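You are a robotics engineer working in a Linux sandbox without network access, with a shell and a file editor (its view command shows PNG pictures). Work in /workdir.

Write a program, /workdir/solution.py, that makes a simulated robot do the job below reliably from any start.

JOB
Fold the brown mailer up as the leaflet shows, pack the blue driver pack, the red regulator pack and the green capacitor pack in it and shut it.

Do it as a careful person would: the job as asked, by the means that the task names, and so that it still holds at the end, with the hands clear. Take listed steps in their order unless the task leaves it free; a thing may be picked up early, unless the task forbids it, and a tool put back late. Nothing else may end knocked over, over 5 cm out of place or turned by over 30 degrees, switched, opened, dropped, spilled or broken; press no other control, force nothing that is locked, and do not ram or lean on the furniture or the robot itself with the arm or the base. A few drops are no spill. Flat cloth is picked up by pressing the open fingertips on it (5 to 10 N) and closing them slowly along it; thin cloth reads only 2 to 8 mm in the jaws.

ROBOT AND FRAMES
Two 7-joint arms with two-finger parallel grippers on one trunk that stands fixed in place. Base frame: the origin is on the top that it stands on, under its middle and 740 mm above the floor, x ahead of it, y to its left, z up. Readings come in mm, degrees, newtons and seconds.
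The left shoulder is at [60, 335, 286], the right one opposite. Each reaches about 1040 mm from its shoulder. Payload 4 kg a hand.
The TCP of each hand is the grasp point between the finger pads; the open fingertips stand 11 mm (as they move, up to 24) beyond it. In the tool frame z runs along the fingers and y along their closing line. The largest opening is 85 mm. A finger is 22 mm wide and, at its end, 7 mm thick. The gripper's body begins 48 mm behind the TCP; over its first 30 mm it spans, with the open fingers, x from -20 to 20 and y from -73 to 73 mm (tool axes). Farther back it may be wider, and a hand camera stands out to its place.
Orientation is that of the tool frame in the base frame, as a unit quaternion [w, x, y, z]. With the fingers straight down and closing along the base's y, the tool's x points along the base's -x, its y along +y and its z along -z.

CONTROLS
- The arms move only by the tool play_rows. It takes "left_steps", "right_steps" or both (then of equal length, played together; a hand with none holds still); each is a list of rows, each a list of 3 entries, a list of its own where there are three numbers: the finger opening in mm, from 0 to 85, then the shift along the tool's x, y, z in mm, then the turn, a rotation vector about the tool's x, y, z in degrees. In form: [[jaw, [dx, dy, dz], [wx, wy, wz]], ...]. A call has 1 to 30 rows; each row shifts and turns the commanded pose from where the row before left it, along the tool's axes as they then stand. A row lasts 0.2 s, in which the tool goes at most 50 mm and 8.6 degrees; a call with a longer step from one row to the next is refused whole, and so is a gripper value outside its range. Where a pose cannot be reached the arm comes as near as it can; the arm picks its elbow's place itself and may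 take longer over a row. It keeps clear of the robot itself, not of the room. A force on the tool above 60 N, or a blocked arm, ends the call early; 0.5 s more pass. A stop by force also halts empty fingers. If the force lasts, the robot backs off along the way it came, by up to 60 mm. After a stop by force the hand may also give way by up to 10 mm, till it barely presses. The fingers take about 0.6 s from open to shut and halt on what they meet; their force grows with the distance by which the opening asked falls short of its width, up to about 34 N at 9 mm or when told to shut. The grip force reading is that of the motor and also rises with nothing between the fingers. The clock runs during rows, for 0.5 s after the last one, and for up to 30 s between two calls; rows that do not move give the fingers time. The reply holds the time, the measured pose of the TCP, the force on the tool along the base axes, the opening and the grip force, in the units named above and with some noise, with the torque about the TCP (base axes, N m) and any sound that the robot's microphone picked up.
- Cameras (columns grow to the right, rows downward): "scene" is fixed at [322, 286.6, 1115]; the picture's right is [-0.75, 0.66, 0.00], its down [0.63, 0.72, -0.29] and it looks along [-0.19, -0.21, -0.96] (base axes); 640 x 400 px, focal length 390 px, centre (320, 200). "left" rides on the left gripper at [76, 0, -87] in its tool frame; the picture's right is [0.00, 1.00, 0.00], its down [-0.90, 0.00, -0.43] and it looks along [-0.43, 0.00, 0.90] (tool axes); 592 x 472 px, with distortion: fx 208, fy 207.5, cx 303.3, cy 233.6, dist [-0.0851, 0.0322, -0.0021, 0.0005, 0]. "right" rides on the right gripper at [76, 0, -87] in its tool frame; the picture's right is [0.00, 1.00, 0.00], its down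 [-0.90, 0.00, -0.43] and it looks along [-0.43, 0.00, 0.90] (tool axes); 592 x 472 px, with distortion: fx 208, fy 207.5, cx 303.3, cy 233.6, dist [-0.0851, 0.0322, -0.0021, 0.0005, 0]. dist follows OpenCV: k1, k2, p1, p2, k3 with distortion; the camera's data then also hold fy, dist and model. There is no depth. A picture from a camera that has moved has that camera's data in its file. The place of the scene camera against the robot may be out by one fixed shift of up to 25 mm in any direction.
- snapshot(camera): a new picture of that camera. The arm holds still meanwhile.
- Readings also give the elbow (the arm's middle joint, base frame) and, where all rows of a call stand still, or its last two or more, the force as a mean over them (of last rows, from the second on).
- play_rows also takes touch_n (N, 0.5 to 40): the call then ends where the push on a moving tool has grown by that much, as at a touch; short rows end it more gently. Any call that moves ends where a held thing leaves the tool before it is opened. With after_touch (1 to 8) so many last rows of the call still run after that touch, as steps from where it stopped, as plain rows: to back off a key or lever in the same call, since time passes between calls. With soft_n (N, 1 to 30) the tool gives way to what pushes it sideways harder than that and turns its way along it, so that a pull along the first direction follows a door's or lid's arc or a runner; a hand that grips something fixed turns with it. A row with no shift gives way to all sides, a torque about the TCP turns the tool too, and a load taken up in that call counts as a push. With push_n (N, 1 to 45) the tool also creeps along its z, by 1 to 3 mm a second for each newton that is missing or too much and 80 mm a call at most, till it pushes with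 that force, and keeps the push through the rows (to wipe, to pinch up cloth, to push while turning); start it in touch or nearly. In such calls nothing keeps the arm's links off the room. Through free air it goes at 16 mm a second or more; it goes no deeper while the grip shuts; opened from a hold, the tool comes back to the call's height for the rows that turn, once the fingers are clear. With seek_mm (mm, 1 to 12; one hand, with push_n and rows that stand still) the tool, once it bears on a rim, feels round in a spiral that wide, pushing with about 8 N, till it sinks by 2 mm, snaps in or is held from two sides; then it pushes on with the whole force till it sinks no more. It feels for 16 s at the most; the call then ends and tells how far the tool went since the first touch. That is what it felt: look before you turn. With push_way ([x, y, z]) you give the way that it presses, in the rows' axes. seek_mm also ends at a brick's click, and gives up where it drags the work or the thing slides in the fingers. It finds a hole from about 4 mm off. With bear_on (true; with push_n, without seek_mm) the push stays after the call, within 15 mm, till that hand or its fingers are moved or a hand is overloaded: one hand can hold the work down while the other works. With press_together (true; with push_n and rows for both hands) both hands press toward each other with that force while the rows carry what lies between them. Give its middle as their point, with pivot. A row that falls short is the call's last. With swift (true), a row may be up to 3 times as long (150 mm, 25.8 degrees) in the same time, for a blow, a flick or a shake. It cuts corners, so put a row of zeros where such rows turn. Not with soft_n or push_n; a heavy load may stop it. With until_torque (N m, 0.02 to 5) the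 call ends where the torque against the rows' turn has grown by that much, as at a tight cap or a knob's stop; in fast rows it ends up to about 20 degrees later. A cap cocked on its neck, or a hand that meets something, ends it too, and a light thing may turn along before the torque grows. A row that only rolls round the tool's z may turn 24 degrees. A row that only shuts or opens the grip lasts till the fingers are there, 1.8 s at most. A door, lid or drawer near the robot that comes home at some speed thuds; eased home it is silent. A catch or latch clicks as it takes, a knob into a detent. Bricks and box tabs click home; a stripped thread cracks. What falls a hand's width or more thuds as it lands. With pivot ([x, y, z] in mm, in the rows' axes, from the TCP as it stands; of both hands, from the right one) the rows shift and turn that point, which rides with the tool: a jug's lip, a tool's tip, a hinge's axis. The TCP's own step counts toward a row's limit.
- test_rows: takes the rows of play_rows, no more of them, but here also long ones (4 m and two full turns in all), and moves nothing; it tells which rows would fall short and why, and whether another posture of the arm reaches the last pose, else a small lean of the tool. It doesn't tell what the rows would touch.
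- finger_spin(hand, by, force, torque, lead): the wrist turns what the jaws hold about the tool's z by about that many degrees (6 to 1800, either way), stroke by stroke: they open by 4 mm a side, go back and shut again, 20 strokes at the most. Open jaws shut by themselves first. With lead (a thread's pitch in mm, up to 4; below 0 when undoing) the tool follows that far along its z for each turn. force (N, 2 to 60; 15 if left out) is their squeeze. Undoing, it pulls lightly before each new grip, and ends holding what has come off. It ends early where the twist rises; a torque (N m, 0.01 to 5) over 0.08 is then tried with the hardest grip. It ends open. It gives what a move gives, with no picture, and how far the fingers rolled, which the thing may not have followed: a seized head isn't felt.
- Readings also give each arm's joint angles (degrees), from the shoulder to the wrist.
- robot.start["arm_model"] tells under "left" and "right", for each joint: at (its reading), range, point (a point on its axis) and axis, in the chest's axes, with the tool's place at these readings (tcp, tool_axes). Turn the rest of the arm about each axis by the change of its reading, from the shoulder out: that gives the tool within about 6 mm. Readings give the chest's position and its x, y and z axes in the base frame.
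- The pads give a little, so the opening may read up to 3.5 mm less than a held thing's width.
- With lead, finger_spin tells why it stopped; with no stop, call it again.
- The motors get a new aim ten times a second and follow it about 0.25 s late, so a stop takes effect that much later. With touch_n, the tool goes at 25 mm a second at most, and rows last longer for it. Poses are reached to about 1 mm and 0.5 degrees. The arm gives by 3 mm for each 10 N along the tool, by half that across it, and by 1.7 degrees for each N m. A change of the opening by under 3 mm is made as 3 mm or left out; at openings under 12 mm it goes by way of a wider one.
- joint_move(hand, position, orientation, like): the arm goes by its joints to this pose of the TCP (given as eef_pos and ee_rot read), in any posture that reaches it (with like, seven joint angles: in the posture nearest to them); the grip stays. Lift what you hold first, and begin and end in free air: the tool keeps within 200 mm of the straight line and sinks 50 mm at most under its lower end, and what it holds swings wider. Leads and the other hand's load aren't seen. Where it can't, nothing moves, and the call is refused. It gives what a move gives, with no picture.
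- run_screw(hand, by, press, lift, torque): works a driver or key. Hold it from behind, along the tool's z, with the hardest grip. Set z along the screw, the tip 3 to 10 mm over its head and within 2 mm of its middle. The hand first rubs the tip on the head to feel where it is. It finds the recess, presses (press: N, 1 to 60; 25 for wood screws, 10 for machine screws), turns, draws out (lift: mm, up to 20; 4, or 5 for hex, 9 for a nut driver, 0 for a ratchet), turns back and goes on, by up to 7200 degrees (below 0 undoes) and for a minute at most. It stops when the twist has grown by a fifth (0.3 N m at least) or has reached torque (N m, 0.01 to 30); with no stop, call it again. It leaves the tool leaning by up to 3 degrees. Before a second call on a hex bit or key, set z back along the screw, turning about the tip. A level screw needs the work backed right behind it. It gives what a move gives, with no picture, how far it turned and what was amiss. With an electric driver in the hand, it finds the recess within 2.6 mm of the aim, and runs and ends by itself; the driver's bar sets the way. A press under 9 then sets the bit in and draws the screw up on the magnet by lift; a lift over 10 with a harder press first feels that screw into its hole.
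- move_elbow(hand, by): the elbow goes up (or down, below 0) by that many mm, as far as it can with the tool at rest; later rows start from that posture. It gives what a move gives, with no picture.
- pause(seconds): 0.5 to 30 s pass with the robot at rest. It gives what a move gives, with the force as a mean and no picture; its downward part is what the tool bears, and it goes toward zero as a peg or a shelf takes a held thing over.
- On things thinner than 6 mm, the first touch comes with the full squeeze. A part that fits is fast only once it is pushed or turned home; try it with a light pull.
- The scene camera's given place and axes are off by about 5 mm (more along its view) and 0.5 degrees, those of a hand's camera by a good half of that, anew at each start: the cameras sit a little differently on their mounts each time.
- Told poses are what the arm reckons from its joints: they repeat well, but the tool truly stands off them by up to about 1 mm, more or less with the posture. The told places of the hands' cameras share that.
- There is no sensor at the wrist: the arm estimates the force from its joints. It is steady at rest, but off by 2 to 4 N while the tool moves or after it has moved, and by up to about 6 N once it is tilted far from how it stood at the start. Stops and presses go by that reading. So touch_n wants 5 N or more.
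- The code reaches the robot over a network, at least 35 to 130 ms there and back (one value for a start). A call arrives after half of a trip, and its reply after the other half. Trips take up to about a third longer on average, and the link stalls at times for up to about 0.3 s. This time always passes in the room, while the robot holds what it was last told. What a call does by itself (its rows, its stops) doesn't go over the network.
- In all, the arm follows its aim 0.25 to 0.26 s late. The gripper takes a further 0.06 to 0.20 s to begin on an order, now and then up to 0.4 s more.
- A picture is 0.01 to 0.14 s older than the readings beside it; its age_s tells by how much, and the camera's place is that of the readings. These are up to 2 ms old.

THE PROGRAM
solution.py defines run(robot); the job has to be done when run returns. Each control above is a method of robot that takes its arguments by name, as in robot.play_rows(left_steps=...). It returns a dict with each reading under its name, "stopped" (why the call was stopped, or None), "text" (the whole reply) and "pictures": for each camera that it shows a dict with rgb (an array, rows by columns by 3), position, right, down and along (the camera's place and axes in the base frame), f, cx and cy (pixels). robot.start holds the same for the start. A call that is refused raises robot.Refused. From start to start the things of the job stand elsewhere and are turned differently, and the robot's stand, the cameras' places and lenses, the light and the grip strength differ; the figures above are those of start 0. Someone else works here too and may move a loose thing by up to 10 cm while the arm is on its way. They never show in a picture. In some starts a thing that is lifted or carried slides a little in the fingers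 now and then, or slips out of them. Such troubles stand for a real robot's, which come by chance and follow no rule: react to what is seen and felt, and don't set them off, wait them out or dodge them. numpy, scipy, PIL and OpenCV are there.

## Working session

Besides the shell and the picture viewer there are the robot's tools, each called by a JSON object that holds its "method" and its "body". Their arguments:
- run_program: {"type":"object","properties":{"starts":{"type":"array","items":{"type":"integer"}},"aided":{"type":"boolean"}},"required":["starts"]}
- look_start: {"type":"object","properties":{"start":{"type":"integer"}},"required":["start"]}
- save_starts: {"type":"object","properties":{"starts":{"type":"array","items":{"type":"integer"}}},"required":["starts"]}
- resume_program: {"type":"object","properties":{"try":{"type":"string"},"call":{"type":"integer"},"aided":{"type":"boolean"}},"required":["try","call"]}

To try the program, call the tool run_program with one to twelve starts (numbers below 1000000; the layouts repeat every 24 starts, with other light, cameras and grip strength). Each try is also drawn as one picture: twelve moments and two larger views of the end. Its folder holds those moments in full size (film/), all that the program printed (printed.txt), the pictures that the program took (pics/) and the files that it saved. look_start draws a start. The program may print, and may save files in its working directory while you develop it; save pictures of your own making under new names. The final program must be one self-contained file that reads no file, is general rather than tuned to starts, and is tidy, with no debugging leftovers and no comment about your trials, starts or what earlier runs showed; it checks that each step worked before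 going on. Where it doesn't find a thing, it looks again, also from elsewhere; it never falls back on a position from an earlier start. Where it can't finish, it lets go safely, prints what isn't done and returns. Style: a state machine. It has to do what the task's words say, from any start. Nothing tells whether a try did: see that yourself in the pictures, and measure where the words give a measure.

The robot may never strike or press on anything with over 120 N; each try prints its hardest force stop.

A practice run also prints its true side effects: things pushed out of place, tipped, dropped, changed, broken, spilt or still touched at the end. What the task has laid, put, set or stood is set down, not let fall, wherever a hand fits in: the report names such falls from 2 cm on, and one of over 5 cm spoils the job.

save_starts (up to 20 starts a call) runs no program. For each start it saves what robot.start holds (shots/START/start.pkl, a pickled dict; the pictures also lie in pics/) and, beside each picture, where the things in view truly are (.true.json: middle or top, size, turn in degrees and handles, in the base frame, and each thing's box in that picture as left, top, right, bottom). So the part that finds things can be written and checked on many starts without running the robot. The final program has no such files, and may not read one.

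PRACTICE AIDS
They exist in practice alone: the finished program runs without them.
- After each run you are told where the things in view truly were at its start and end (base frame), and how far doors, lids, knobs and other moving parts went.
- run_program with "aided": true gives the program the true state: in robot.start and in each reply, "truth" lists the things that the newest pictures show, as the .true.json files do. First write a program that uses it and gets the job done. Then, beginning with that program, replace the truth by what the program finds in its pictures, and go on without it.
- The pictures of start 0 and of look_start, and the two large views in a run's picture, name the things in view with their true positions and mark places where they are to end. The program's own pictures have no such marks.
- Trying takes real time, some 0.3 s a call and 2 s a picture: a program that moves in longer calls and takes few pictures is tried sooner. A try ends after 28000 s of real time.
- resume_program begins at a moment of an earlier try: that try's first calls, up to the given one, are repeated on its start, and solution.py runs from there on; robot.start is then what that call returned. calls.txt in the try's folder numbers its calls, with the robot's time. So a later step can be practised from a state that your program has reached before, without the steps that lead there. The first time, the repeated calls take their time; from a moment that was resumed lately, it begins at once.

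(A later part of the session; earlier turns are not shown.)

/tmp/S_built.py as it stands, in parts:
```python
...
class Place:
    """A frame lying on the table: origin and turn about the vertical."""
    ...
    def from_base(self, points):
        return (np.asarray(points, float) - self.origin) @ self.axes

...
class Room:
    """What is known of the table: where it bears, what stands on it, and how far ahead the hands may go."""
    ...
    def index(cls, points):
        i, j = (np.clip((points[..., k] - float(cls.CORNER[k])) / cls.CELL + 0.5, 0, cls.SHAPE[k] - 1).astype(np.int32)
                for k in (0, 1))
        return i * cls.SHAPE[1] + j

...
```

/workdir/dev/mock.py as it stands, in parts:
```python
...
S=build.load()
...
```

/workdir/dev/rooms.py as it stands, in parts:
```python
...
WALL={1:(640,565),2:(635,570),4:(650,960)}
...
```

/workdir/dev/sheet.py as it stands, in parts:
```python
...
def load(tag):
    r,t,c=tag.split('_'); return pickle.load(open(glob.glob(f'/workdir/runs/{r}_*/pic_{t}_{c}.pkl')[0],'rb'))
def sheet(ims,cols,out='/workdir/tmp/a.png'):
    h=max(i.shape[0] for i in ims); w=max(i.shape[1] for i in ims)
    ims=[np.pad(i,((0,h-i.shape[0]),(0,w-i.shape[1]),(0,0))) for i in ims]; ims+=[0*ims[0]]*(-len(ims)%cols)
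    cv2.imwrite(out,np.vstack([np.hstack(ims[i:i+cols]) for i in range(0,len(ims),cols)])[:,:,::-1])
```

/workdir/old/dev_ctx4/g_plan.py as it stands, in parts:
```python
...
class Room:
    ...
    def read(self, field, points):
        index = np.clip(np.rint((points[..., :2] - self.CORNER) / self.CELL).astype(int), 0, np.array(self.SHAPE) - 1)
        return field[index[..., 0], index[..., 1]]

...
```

```bash
cd /workdir; cat dev/run.py dev/go.sh dev/lg.sh dev/mock.py dev/rooms.py dev/vis0.py dev/sheet.py dev/build.py
```

```text
# dev wrapper: logging, truth eyes, pickled states (dev only)
import sys,os,glob,pickle,time,re,traceback,types; sys.path.insert(0,'/workdir/dev')
import numpy as np, build, rooms
S=build.load(); sys.modules['S']=S
np.set_printoptions(precision=0,suppress=True,linewidth=200)
LOG=None
def log(*a):
    global LOG
    if LOG is None: LOG=open('log.txt','w')
    print(*a,file=LOG); LOG.flush()
TN={'front wall':'front','back wall':'back','lid':'lid','tuck flap':'flap'}
for w,s in(('left',-1),('right',1)):
    for a,b in(('front ear','front ear'),('back ear','back ear'),('outer wall','outer'),('wall top','top'),('inner wall','inner'),('lid wing','wing')): TN[w+' '+a]=(b,s)
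def short(k): return {'front':'F','back':'B','lid':'L','flap':'T'}[k] if isinstance(k,str) else ''.join(w[0] for w in k[0].split())+'+-'[k[1]<0]
PN={'red':'red regulator pack','green':'green capacitor pack','blue':'blue driver pack'}
class Spy:
    def __init__(s,robot):
        s.r=robot; s.start=robot.start; s.Refused=robot.Refused; s.truth={}; s.fresh=set(); s.t=robot.start['t']; s.job=None; s.last={}; s.verbose=0; s.n=0; s.rep=robot.start; s.note(robot.start)
    def note(s,rep):
        s.fresh=set(); s.t=rep.get('t',s.t); s.rep={**s.rep,**rep}
        for t in rep.get('truth',[]) or []:
            if isinstance(t,dict): s.truth[t['name']]=t; s.fresh.add(t['name'])
        for l in rep.get('text','').split('\n'):
            if any(w in l for w in('sound','heard','short','click')): log('   >>%.0f'%s.t,l[:160])
        if rep.get('stopped'): log('   stopped %.0f:'%s.t,rep['stopped'][:150])
    def box(s): t=s.truth['brown mailer']; return S.Place(t['centre'][0],t['centre'][1],t['yaw'])
    def pack(s,n): t=s.truth[PN[n]]; return S.Place(t['centre'][0],t['centre'][1],t['yaw'])
    def angles(s,fresh=False): return {v:s.truth['brown mailer '+k]['now'] for k,v in TN.items() if 'brown mailer '+k in (s.fresh if fresh else s.truth)}
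    def st(s,tag,hands=True):
        if 'brown mailer' not in s.truth: log('%5.1f %s'%(s.t,tag)); return
        m=s.truth['brown mailer']; f=s.job.place if s.job and s.job.place else s.box(); R=s.rep
        hs=' '.join('%s%s F%s g%.0f'%(h[0].upper(),f.from_base(R[h+'_eef_pos']),np.array(R[h+'_wrist_force'])@f.axes,R[h+'_grip_width']) for h in S.HANDS if R[h+'_eef_pos'][2]<300) if hands else ''
        hs=re.sub(r'\s+',' ',hs.replace('.','')).replace('[ ','[')
        A=s.angles(); ch={k:v for k,v in A.items() if abs(v-getattr(s,'last',{}).get(k,0))>0.6 or not hands and abs(v)>0.6}; s.last={**getattr(s,'last',{}),**ch}
        log('%5.1f %s'%(s.t,tag),hs,'|%s%d,%d,%d y%d t%d|'%('' if 'brown mailer' in s.fresh else '?',*m['centre'],m['yaw'],m['tilt']),' '.join('%s=%.0f'%(short(k),v) for k,v in ch.items()),*['tab%s'%np.array2string(S.on_panel(A,('inner',d),d*240,30)[::2],precision=1) for d in(1,-1) if A.get(('inner',d),0)>70 and any(k[1]==d and k[0] in('outer','top','inner') for k in ch)])
    def __getattr__(s,name):
        fn=getattr(s.__dict__['r'],name)
        def call(**k):
            try: rep=fn(**k)
            except s.Refused as e: log('   refused',name,str(e)[:200]); raise
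            s.note(rep)
            if name=='snapshot':
                s.n+=1; pic=rep['pictures'][k['camera']]; j=s.job
                pickle.dump(dict(pic=pic,camera=k['camera'],truth=dict(s.truth),fresh=set(s.fresh),t=s.t,reading={a:b for a,b in s.rep.items() if a.startswith(('left','right'))}),open('pic_%06.1f_%s.pkl'%(s.t,k['camera']),'wb'))
            elif s.verbose and name!='joint_move': s.st(name[:4])
            return rep
        return call
class TruthJob(S.Job):
    def survey(s):
        spy=s.hands.robot; s.room=rooms.room(S,s.layout)
        for h in S.HANDS: s.rise(h)
        for h in S.HANDS:
            if any(n not in spy.truth for n in PN.values()): s.stand_aside(h); s.hands.look(h)
        s.place=spy.box(); s.loose={n:spy.pack(n) for n in PN}
        return 'make_room'
    def see_mailer(s,hand,free=()):
        spy=s.hands.robot; s.hands.look(hand)
        if 'brown mailer' not in spy.fresh: s.hands.look('scene')
        if 'brown mailer' in spy.fresh: s.place=spy.box()
    def inspect(s,free):
        spy=s.hands.robot
        for c in ('left','right','scene'):
            s.hands.look(c)
            if 'brown mailer' in spy.fresh and all(k in spy.angles(True) for k in free) and c!='left': break
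        s.place=spy.box(); s.angles.update(spy.angles())
    fine=lambda s,path:0
    def follow(s,hand,path,*a):
        n=s.fine(path)
        if not n: return super().follow(hand,path,*a)
        if len(path)>n: super().follow(hand,path[:-n],*a)
        for p in path[-n:]: s.hands.go(hand,s.place.poses([p]),*(a or (15,)))
    def see_pack(s,hand,name):
        spy=s.hands.robot; s.hands.look(hand); p=spy.pack(name); old=s.loose[name]
        s.loose[name]=S.Place(p.x,p.y,old.yaw+S.wrap(2*(p.yaw-old.yaw))/2)
def _plan(s,ways,shapes=({},)):
    t=time.process_time(); p=_plan0(s,ways,shapes)
    log('   plan %.0fs:'%(time.process_time()-t),p and ('way %d by %s'%(ways.index(p.way),p.worker),[(list(g),str(pl[-1])) for g,pl in p.drags],p.blocking)); return p
_plan0=S.Bench.plan; S.Bench.plan=_plan
def save(job,state):
    d={k:v for k,v in job.__dict__.items() if k not in('hands','holding')}
    key=None
    if job.holding and len(job.holding)==1:
        (h,path),=job.holding.items()
        key=next(((h,n,k) for n in('DEEP_PINCHES','SHALLOW_PINCHES') for k,v in getattr(S,n).items() if v is path),(h,None,path))
    spy=job.hands.robot
    pickle.dump((d,key,job.hands.aim,state,spy.truth,{k:v for k,v in spy.rep.items() if k not in('pictures','arm_model')}),open('state_%06.1f.pkl'%spy.t,'wb'))
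def begin(robot,cls=TruthJob,resume=None):
    spy=Spy(robot); state='survey'
    if resume:
        fs=glob.glob('/workdir/runs/%s/state_*.pkl'%resume); f=min(fs,key=lambda f:abs(float(f.split('_')[-1][:-4])-spy.t)); log('resume',f,spy.t)
        d,key,aim,state,truth,rep=pickle.load(open(f,'rb'))
        job=cls.__new__(cls); job.__dict__.update(d); spy.start={**rep,**robot.start}; spy.rep=spy.start; spy.truth={**truth,**spy.truth}
        job.hands=S.Hands(spy); job.hands.aim=aim
        st=pickle.load(open('/workdir/shots/%d/start.pkl'%job.layout,'rb')); job.arms={h:S.Arm(h,st) for h in S.HANDS}
        job.packed=set(job.packed)
        if isinstance(job,TruthJob): job.room=rooms.room(S,job.layout)
        job.holding=key and {key[0]:getattr(S,key[1])[key[2]] if key[1] else key[2]}
    else:
        job=cls(spy)
        e=np.array(robot.start['left_eef_pos'])
        job.layout=min(range(24),key=lambda i:np.linalg.norm(np.array(START[i])-[*e,*robot.start['right_eef_pos']]))
    spy.job=job
    return job,state,spy
def drive(job,state,until='done',verbose=(),limit=4):
    spy=job.hands.robot; n=0; last=None
    while state!=until and state!='done':
        n=n+1 if state==last else 0; last=state; job.tries=n
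        if n>limit: log('too often'); break
        save(job,state); spy.st('== '+state,False); spy.verbose=state in verbose or verbose=='all'
        try: state=getattr(job,state)()
        except S.Trouble as e: log('TROUBLE',e); spy.st('at'); break
    save(job,state); spy.st('== end '+state,False); return state
START=pickle.load(open('/workdir/dev/starts.pkl','rb'))
#!/bin/bash
# usage: go.sh 'begin args' 'drive args' [extra code]
cat > /workdir/solution.py <<F
import sys; sys.path.insert(0,'/workdir/dev')
from run import *
def run(robot):
    job,state,spy=begin(robot,$1)
    $3
    drive(job,state,$2)
F
cd /workdir && python3 -c "import solution"
#!/bin/bash
d=$(ls -d /workdir/runs/$1*|tail -1); cut -c1-${2:-170} $d/log.txt | awk '!/play/ || /=/'
# kinematic stand-in for the robot: tests planning and code paths offline (dev only)
import sys,os,json,glob,pickle,time; sys.path.insert(0,'/workdir/dev')
os.environ['OMP_NUM_THREADS']=os.environ['OPENBLAS_NUM_THREADS']='1'
import numpy as np, build, rooms
from scipy.spatial.transform import Rotation as Ro
S=build.load()
EXTRA={3:{'red':(230,180,20)},16:{'red':(250,330,40)},22:{'green':(150,-470,30)}}
class Mock:
    class Refused(Exception): pass
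    def __init__(s,i):
        s.start=pickle.load(open(f'/workdir/shots/{i}/start.pkl','rb')); s.r=dict(s.start); s.arms={h:S.Arm(h,s.start) for h in S.HANDS}; s.job=None; s.calls=0; s.notes=[]
    def set(s,h,at,R,jaw,q=None):
        x,y,z,w=Ro.from_matrix(R).as_quat(); s.r[h+'_eef_pos']=at; s.r[h+'_ee_rot']=[w,x,y,z]
        sl,j,e,_=s.arms[h].follow(at[None,None],R[None,None]); s.r[h+'_joint angles']=j[0,0]; s.r[h+'_elbow']=e[0,0]
        if jaw is not None:
            w=max(jaw,3)
            if s.job.grasp and jaw==0: w=s.job.grasp.width-1
            s.r[h+'_grip_width']=w
        return sl[0]
    def get(s,h):
        w,x,y,z=s.r[h+'_ee_rot']; return np.array(s.r[h+'_eef_pos'],float),Ro.from_quat([x,y,z,w]).as_matrix()
    def rep(s,dt): s.r['t']+=dt; s.calls+=1; return {**s.r,'stopped':None}
    def play_rows(s,left_steps=None,right_steps=None,**k):
        for h,rows in(('left',left_steps),('right',right_steps)):
            if rows:
                at,R=s.get(h); n=len(rows); assert n<=30
                for jaw,d,w in rows:
                    assert np.linalg.norm(d)<=50 and np.linalg.norm(w)<=8.6 and 0<=jaw<=85,(jaw,d,w)
                    at=at+R@d; R=R@Ro.from_rotvec(w,degrees=True).as_matrix()
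                if s.set(h,at,R,jaw)<0: s.notes.append('SLACK')
        return s.rep(0.2*n+0.5)
    def joint_move(s,hand,position,orientation,like):
        w,x,y,z=orientation; dt=np.abs(np.array(like)-s.r[hand+'_joint angles']).max()/20+1
        s.set(hand,np.array(position),Ro.from_quat([x,y,z,w]).as_matrix(),None); s.r[hand+'_joint angles']=np.array(like); return s.rep(dt)
    def pause(s,seconds): return s.rep(seconds)
AFTER={'front':89,'back':65,'lid':-12,'back ear':88,'front ear':88,'outer':90,'top':90,'inner':90,'wing':91,'flap':67}
class MockJob(S.Job):
    grasp=None
    def see_mailer(s,*a,**k): pass
    def see_pack(s,*a,**k): pass
    def inspect(s,free,*a,**k):
        for n in free: s.angles[n]=AFTER[n if isinstance(n,str) else n[0]]
        if any(n[0]=='outer' for n in free) or s.angles['outer',1]+s.angles['outer',-1]>80: s.angles['back']=89
        if s.state=='lid': s.angles.update(lid=90,flap=90)
    def pick(s,h,g): s.grasp=g; super().pick(h,g)
    def set_down(s,h,p): super().set_down(h,p); s.grasp=None
    def set_aside(s,name,*a):
        super().set_aside(name,*a); p=s.loose[name]; s.out+='[%s>%.0f,%.0f]'%(name[0],p.x,p.y)
    def carry_path(s,*a):
        r=super().carry_path(*a); s.out+='J' if r is None else 'H' if max(p.at[2] for p in r)>200 else ''; return r
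    def plan(s,ways,shapes=({},)):
        p=super().plan(ways,shapes)
        if p and not p.blocking:
            q=p.drags[-1][1][-1] if p.drags else s.place
            s.out+=' %s:%s%d'%(s.state[:2],p.worker[0],ways.index(p.way))+('*%d(%.0f,%.0f,%.0f)'%(len(p.drags),q.x,q.y,S.wrap(q.yaw)) if p.drags else '')
        return p
def setup(i):
    T={}
    for f in glob.glob(f'/workdir/shots/{i}/pics/*.true.json'):
        for t in json.load(open(f))['things']: T[t['name']]=t
    P=lambda t:S.Place(*t['centre'][:2],t['yaw'])
    m=Mock(i); j=MockJob(m); m.job=j; j.room=rooms.room(S,i); j.place=P(T['brown mailer']); j.out=''
    j.loose={n.split()[0]:P(t) for n,t in T.items() if n.endswith('pack') and 'goal' not in n}; j.loose.update({k:S.Place(*v) for k,v in EXTRA.get(i,{}).items()})
    return m,j
def sim(i,until='done'):
    m,j=setup(i); j.state='make_room'; t=time.process_time()
    try:
        for n in range(40):
            if j.state in('done',until): break
            j.state=getattr(j,j.state)()
            if len(j.out)>330: break
    except S.Trouble as e: j.out+=' TROUBLE(%s) %s'%(j.state,e)
    print('%2d t=%.0f calls=%d cpu=%.0f'%(i,m.r['t'],m.calls,time.process_time()-t),j.out,*set(m.notes),flush=True)
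if __name__=='__main__':
    from multiprocessing import Pool
    L=[int(a) for a in sys.argv[1:]] or range(24)
    Pool(2).map(sim,L,1)
# hand-made table maps per layout (dev only)
import numpy as np
EDGE={0:(315,-410),3:(435,-745),5:(470,-760),6:(410,-625),7:(405,-715),8:(360,-470),9:(410,-615),10:(365,-465),11:(460,-760),12:(410,-555),13:(415,-520),14:(425,-610),15:(455,-670),16:(365,-570),17:(470,-615),18:(460,-505),19:(410,-520),20:(365,-570),21:(515,-700),22:(315,-605),23:(375,-570)}
WALL={1:(640,565),2:(635,570),4:(650,960)}
def room(S,n):
    n%=24; c=S.Room.cells(); x,y=c[...,0],c[...,1]
    if n in EDGE:
        e,r=EDGE[n]; top=(x<e)&(x>e-710)&(y>r)
        cl=((y>r+1130)&(x<e-100))|((x<min(-10,e-440))&(y<r+470))|(x<e-710)
        return S.Room(top,cl,e+330)
    e,l=WALL[n]; top=(x<e)&(x>e-700)&(y<l)
    cl=((x>e-300)&(y>l-470))|(y<l-1150)&(x>e-620)
    return S.Room(top,cl,e)
import numpy as np, cv2
def project(p,P):
    P=np.asarray(P,float); d=P-p['position']
    z=d@p['along']; x=d@p['right']/z; y=d@p['down']/z
    if 'dist' in p:
        k1,k2,p1,p2,k3=p['dist']; r2=x*x+y*y; f=1+k1*r2+k2*r2**2+k3*r2**3
        x,y=x*f+2*p1*x*y+p2*(r2+2*x*x), y*f+p1*(r2+2*y*y)+2*p2*x*y
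    u=p['cx']+p['f']*x; v=p['cy']+p.get('fy',p['f'])*y
    bad=z<5
    return np.stack([np.where(bad,-1e3,u),np.where(bad,-1e3,v)],-1)
def ortho(p,o,M,x0,x1,y0,y1,s=2,z=3):
    xs=np.arange(x0,x1,1/s); ys=np.arange(y1,y0,-1/s)
    X,Y=np.meshgrid(xs,ys); P=o+np.stack([X,Y,0*X+z],-1)@M.T
    uv=project(p,P).astype(np.float32)
    return cv2.remap(p['rgb'],uv[...,0],uv[...,1],cv2.INTER_CUBIC)
import glob,pickle,cv2,numpy as np,sys
def load(tag):
    r,t,c=tag.split('_'); return pickle.load(open(glob.glob(f'/workdir/runs/{r}_*/pic_{t}_{c}.pkl')[0],'rb'))
def sheet(ims,cols,out='/workdir/tmp/a.png'):
    h=max(i.shape[0] for i in ims); w=max(i.shape[1] for i in ims)
    ims=[np.pad(i,((0,h-i.shape[0]),(0,w-i.shape[1]),(0,0))) for i in ims]; ims+=[0*ims[0]]*(-len(ims)%cols)
    cv2.imwrite(out,np.vstack([np.hstack(ims[i:i+cols]) for i in range(0,len(ims),cols)])[:,:,::-1])
import glob,sys,types
def source(): return ''.join(open(f).read() for f in sorted(glob.glob('/workdir/dev/[a-z]_*.py')))
def load():
    m=types.ModuleType('S'); open('/tmp/S_built.py','w').write(source()); exec(compile(source(),'/tmp/S_built.py','exec'),m.__dict__); return m
if __name__=='__main__': open('/workdir/solution.py','w').write(source())
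```

```bash
cd /workdir; cat > tmp/s1.py <<'E'
import sys; sys.path.insert(0,'/workdir/dev')
from sheet import *
ims=[]
for i in map(int,sys.argv[1:]):
    s=pickle.load(open(f'/workdir/shots/{i}/start.pkl','rb'))
    for c in ('scene','left','right'):
        im=s['pictures'][c]['rgb']; ims.append(cv2.resize(im,(int(im.shape[1]*400/im.shape[0]),400),interpolation=cv2.INTER_AREA)[:,:640])
    print(i,np.round(s['left_eef_pos']),np.round(s['right_eef_pos']),np.round(s['pictures']['scene']['position']))
rows=[np.hstack(ims[k:k+3]) for k in range(0,len(ims),3)]
cv2.imwrite('/workdir/tmp/a.png',np.vstack(rows)[:,:,::-1])
E
python3 tmp/s1.py 1 4 6; python3 - <<'E'
import pickle,numpy as np
for i in range(24):
    s=pickle.load(open(f'/workdir/shots/{i}/start.pkl','rb'))
    print(i,np.round(s['left_eef_pos']).astype(int),np.round(s['right_eef_pos']).astype(int),np.round(s['pictures']['scene']['position']).astype(int),end=' | ' if i%2==0 else '\n')
E
```

```text
1 [420. 187. 312.] [ 424. -178.  305.] [-1.000e+00 -4.700e+01  1.046e+03]
4 [441. 587. 294.] [ 499. -335.  244.] [-201. 1167.  764.]
6 [543. -14. 331.] [ 416. -400.  298.] [-79.  -6. 785.]
0 [521 522 300] [376  17 257] [ 322  287 1115] | 1 [420 187 312] [ 424 -178  305] [  -1  -47 1046]
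2 [509 365 264] [452 -77 331] [-250  203 1371] | 3 [543 -30 292] [ 416 -627  330] [ 543 -964  664]
4 [441 587 294] [ 499 -335  244] [-201 1167  764] | 5 [540 -61 294] [ 456 -614  303] [ 1010 -1038   908]
6 [543 -14 331] [ 416 -400  298] [-79  -6 785] | 7 [542 -40 297] [ 448 -468  236] [ 364 -741  916]
8 [428 336 328] [537 -88 242] [ 555   13 1077] | 9 [539 -69 296] [ 453 -434  287] [ 721 -762  497]
10 [450 305 324] [ 435 -148  303] [372 142 997] | 11 [535 -92 255] [ 418 -467  260] [ 387 -940  755]
12 [414 201 315] [ 442 -126  286] [ 591 -642  784] | 13 [418 348 337] [453 -79 321] [ 455   71 1089]
14 [377 -14 335] [ 500 -467  243] [ 539 -278 1360] | 15 [544   0 309] [ 439 -611  297] [ 640 -138 1003]
16 [543  21 299] [ 431 -412  332] [ 387  180 1020] | 17 [537  87 308] [ 374 -266  327] [ 561 -568  891]
18 [509 416 314] [452 -84 287] [ 686 -540  837] | 19 [484 246 239] [ 443 -121  313] [ 542   40 1083]
20 [542  29 340] [ 518 -365  308] [ 568  -26 1393] | 21 [375 -40 280] [ 417 -597  259] [1624 1319  903]
22 [371 -57 271] [ 470 -588  243] [ 361 -238 1066] | 23 [441 132 248] [ 462 -288  258] [ 617   80 1390]
```

View /workdir/tmp/a.png

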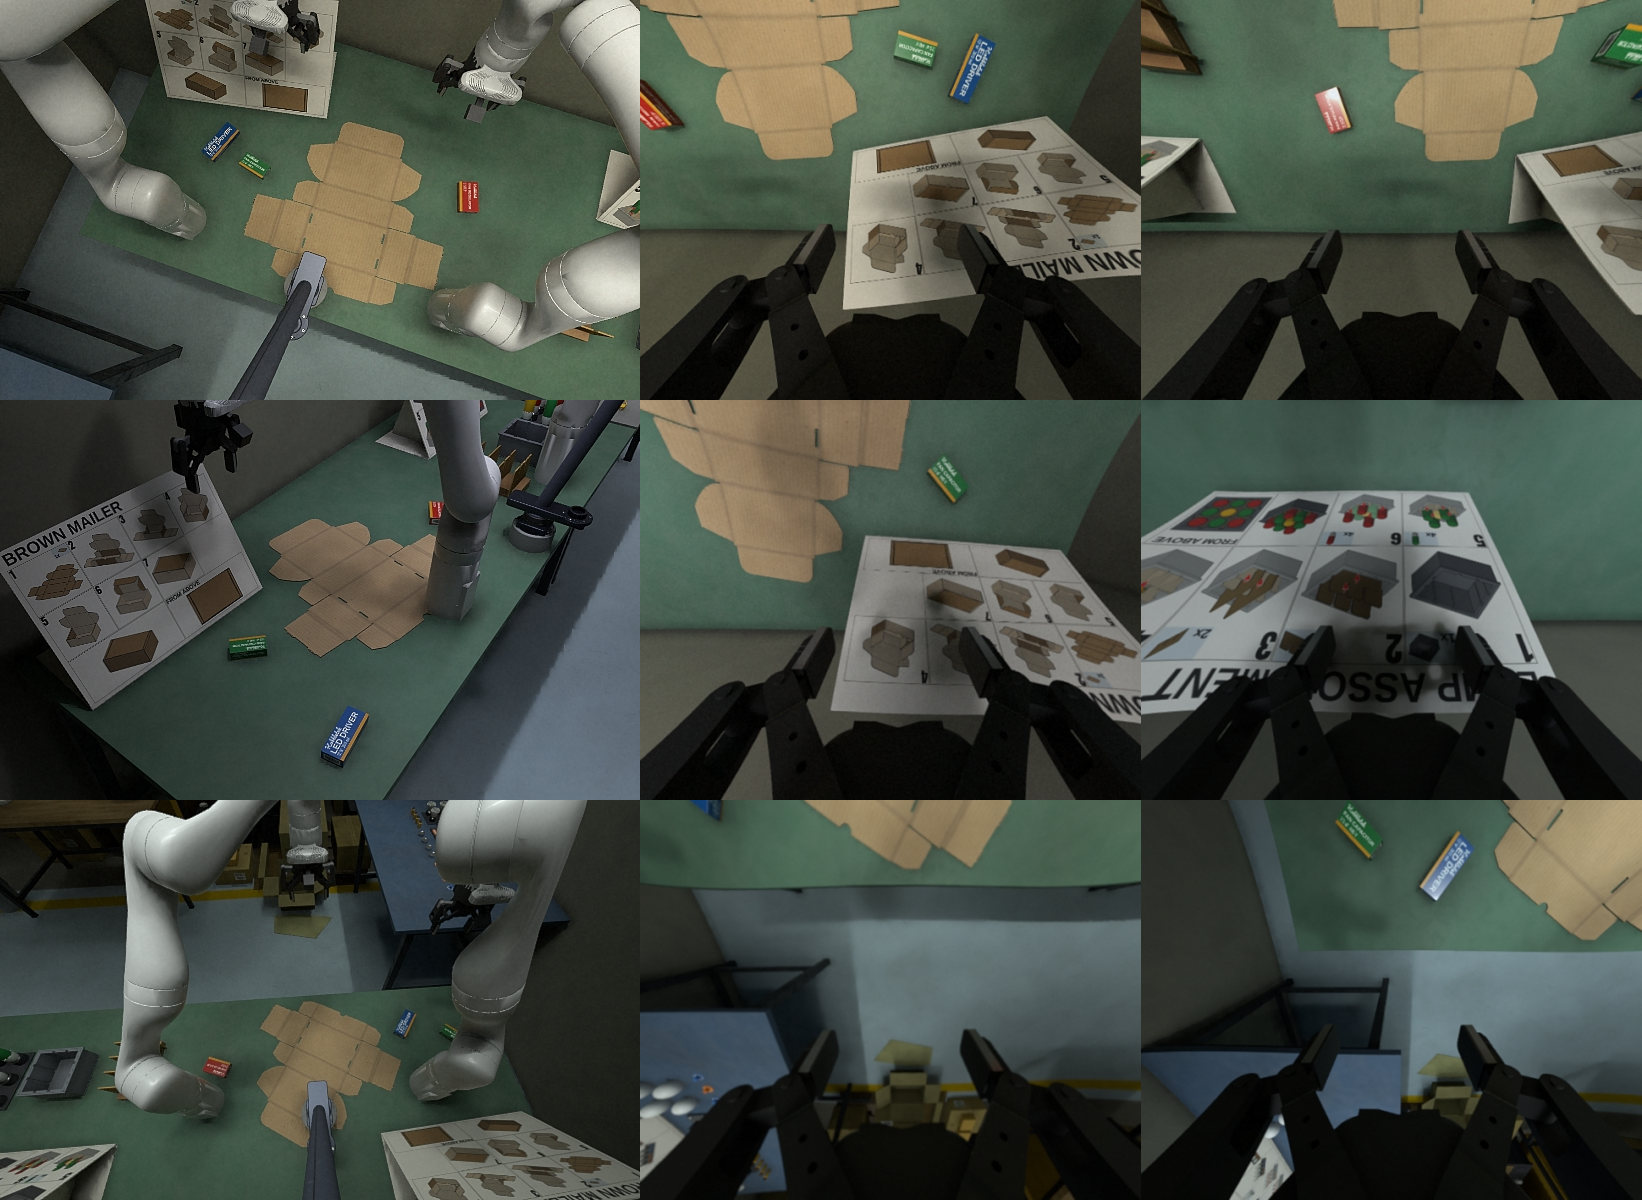

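```bash
cd /workdir; python3 - <<'E'
import json,glob
for i in (1,2,4,6,0):
    T={}
    for f in glob.glob(f'/workdir/shots/{i}/pics/*.true.json'):
        for t in json.load(open(f))['things']: T[t['name']]=t
    print(i,[(n[:14],[round(v) for v in t.get('centre',t.get('top',[]))],[round(v) for v in t.get('size',[])],round(t.get('yaw',0))) for n,t in T.items() if not n.startswith('brown mailer ') and 'lamp' not in n[-5:] and 'bulb' not in n][:12])
E
```

```text
1 [('brown mailer', [133, -49, 2], [196, 118, 3], -87), ('blue driver pa', [270, 323, 11], [100, 40, 22], -20), ('red regulator ', [333, -305, 11], [75, 46, 22], -164), ('green capacito', [239, 219, 11], [70, 36, 22], -104), ('leaflet', [475, 315, 133], [420, 193, 265], -79)]
2 [('brown mailer', [151, -6, 2], [196, 118, 3], -104), ('blue driver pa', [55, 206, 11], [100, 40, 22], 1), ('red regulator ', [179, -416, 11], [75, 46, 22], 180), ('green capacito', [214, 363, 11], [70, 36, 22], 48), ('leaflet', [428, 330, 133], [420, 193, 265], -85)]
4 [('brown mailer', [197, 367, 2], [196, 118, 3], -100), ('blue driver pa', [46, 730, 11], [100, 40, 22], -81), ('red regulator ', [228, 41, 11], [75, 46, 22], 120), ('green capacito', [306, 679, 11], [70, 36, 22], 46), ('leaflet', [512, 729, 133], [420, 193, 265], -93), ('card divider', [202, -200, 48], [120, 3, 80], -90), ('grid tote', [180, -430, 36], [136, 136, 72], -90)]
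6 [('brown mailer', [214, -44, 2], [196, 118, 3], 60), ('blue driver pa', [262, -316, 11], [100, 40, 22], -36), ('red regulator ', [159, 314, 11], [75, 46, 22], 70), ('green capacito', [211, -464, 11], [70, 36, 22], 47)]
0 [('brown mailer', [181, 98, 2], [196, 118, 3], 71), ('blue driver pa', [194, -206, 11], [100, 40, 22], -6), ('red regulator ', [234, 477, 11], [75, 46, 22], 129), ('green capacito', [15, -207, 11], [70, 36, 22], -74)]
```

```bash
cd /workdir; python3 - <<'E'
s=open('dev/rooms.py').read()
s=s[:s.index("    e,l=WALL[n]")]+'''    e,l=WALL[n]; top=(x<e)&(x>e-700)&(y<l)
    def box(cx,cy,a,b,yaw):
        p=S.Place(cx,cy,yaw).from_base(c); return (abs(p[...,0])<a/2+5)&(abs(p[...,1])<b/2+5)
    L={1:(475,315,-79),2:(428,330,-85),4:(512,729,-93)}[n]; d=l-960
    cl=box(L[0],L[1],420,193,L[2])|box(e-168,-428+d,420,193,-90)|box(e-450,-330+d,340,160,-90)|(y>l+150)
    return S.Room(top,cl,e)
'''
open('dev/rooms.py','w').write(s)
E
time python3 dev/mock.py 1 2 4
```

```text
 1 t=0 calls=0 cpu=1  TROUBLE(make_room) the blue pack cannot be moved
 2 t=814 calls=223 cpu=26 J[b>30,510][g>180,450] fr:r6*1(311,-226,8) ba:r6*1(231,-66,-149) ea:r0*1(231,-126,144) ea:l0*2(391,-306,128) si:r0*1(271,-106,121) si:r1*1(311,-106,-59) pa:r1*1(311,-86,-96) pa:l0H pa:l5J fl:r3*1(331,-66,-82) wi:r6*1(331,-66,-89) wi:l6*2(351,-306,-52) li:r3*1(371,-286,-29)
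 4 t=768 calls=214 cpu=25  fr:l3*1(357,267,-160)J[r>240,-600] ba:l2*1(357,207,20) ea:l0*1(237,127,35) ea:r0*2(317,247,110) si:l0*2(357,247,-85) si:l0*1(377,187,110) pa:r0J pa:l1 pa:l2 fl:l3*1(297,267,95) wi:r11*1(337,307,118) wi:l3*1(337,227,88) li:l2*1(377,207,20)
real	0m27.577s
user	0m49.262s
sys	0m3.084s
```

```bash
cd /workdir; cat > tmp/s2.py <<'E'
import sys; sys.path.insert(0,'/workdir/dev')
from sheet import *
from vis0 import *
d=load('042_0630.0_right'); print(d['truth']['brown mailer'], d['truth']['brown mailer lid'])
print({k:(v if k!='rgb' else v.shape) for k,v in d['pic'].items()})
im=d['pic']['rgb']
lg=np.log(im.astype(np.float32)+3)
u=lg[...,0]-lg[...,1]; v=lg[...,2]-lg[...,1]
g=lambda a,lo,hi:np.repeat(np.clip((a-lo)/(hi-lo)*255,0,255).astype(np.uint8)[...,None],3,2)
sheet([im,g(u,-.6,.4),g(v,-.7,.3)],3)
E
python3 tmp/s2.py
```

```text
{'name': 'brown mailer', 'centre': [342.0, -227.0, 2.0], 'size': [196.0, 118.0, 3.0], 'yaw': 113.0, 'tilt': 0, 'foot_top_z': [0.0, 3.0]} {'name': 'brown mailer lid', 'centre': [277.0, -255.0, 125.0], 'moves': 'turns', 'axis': [-0.39, 0.92, 0.0], 'pivot': [288.0, -250.0, 69.0], 'now': -13.0, 'shut_open': [90.0, 0.0]}
{'position': array([ 320.6, -151.2,  415.6]), 'right': array([ 0.9211,  0.3892, -0.0027]), 'down': array([ 0.3516, -0.8294,  0.434 ]), 'along': array([ 0.1667, -0.4007, -0.9009]), 'f': 208.0, 'cx': 303.3, 'cy': 233.6, 'fy': 207.5, 'dist': array([-0.0851,  0.0322, -0.0021,  0.0005,  0.    ]), 'model': 'radial', 'age_s': 0.038, 'rgb': (472, 592, 3)}
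```

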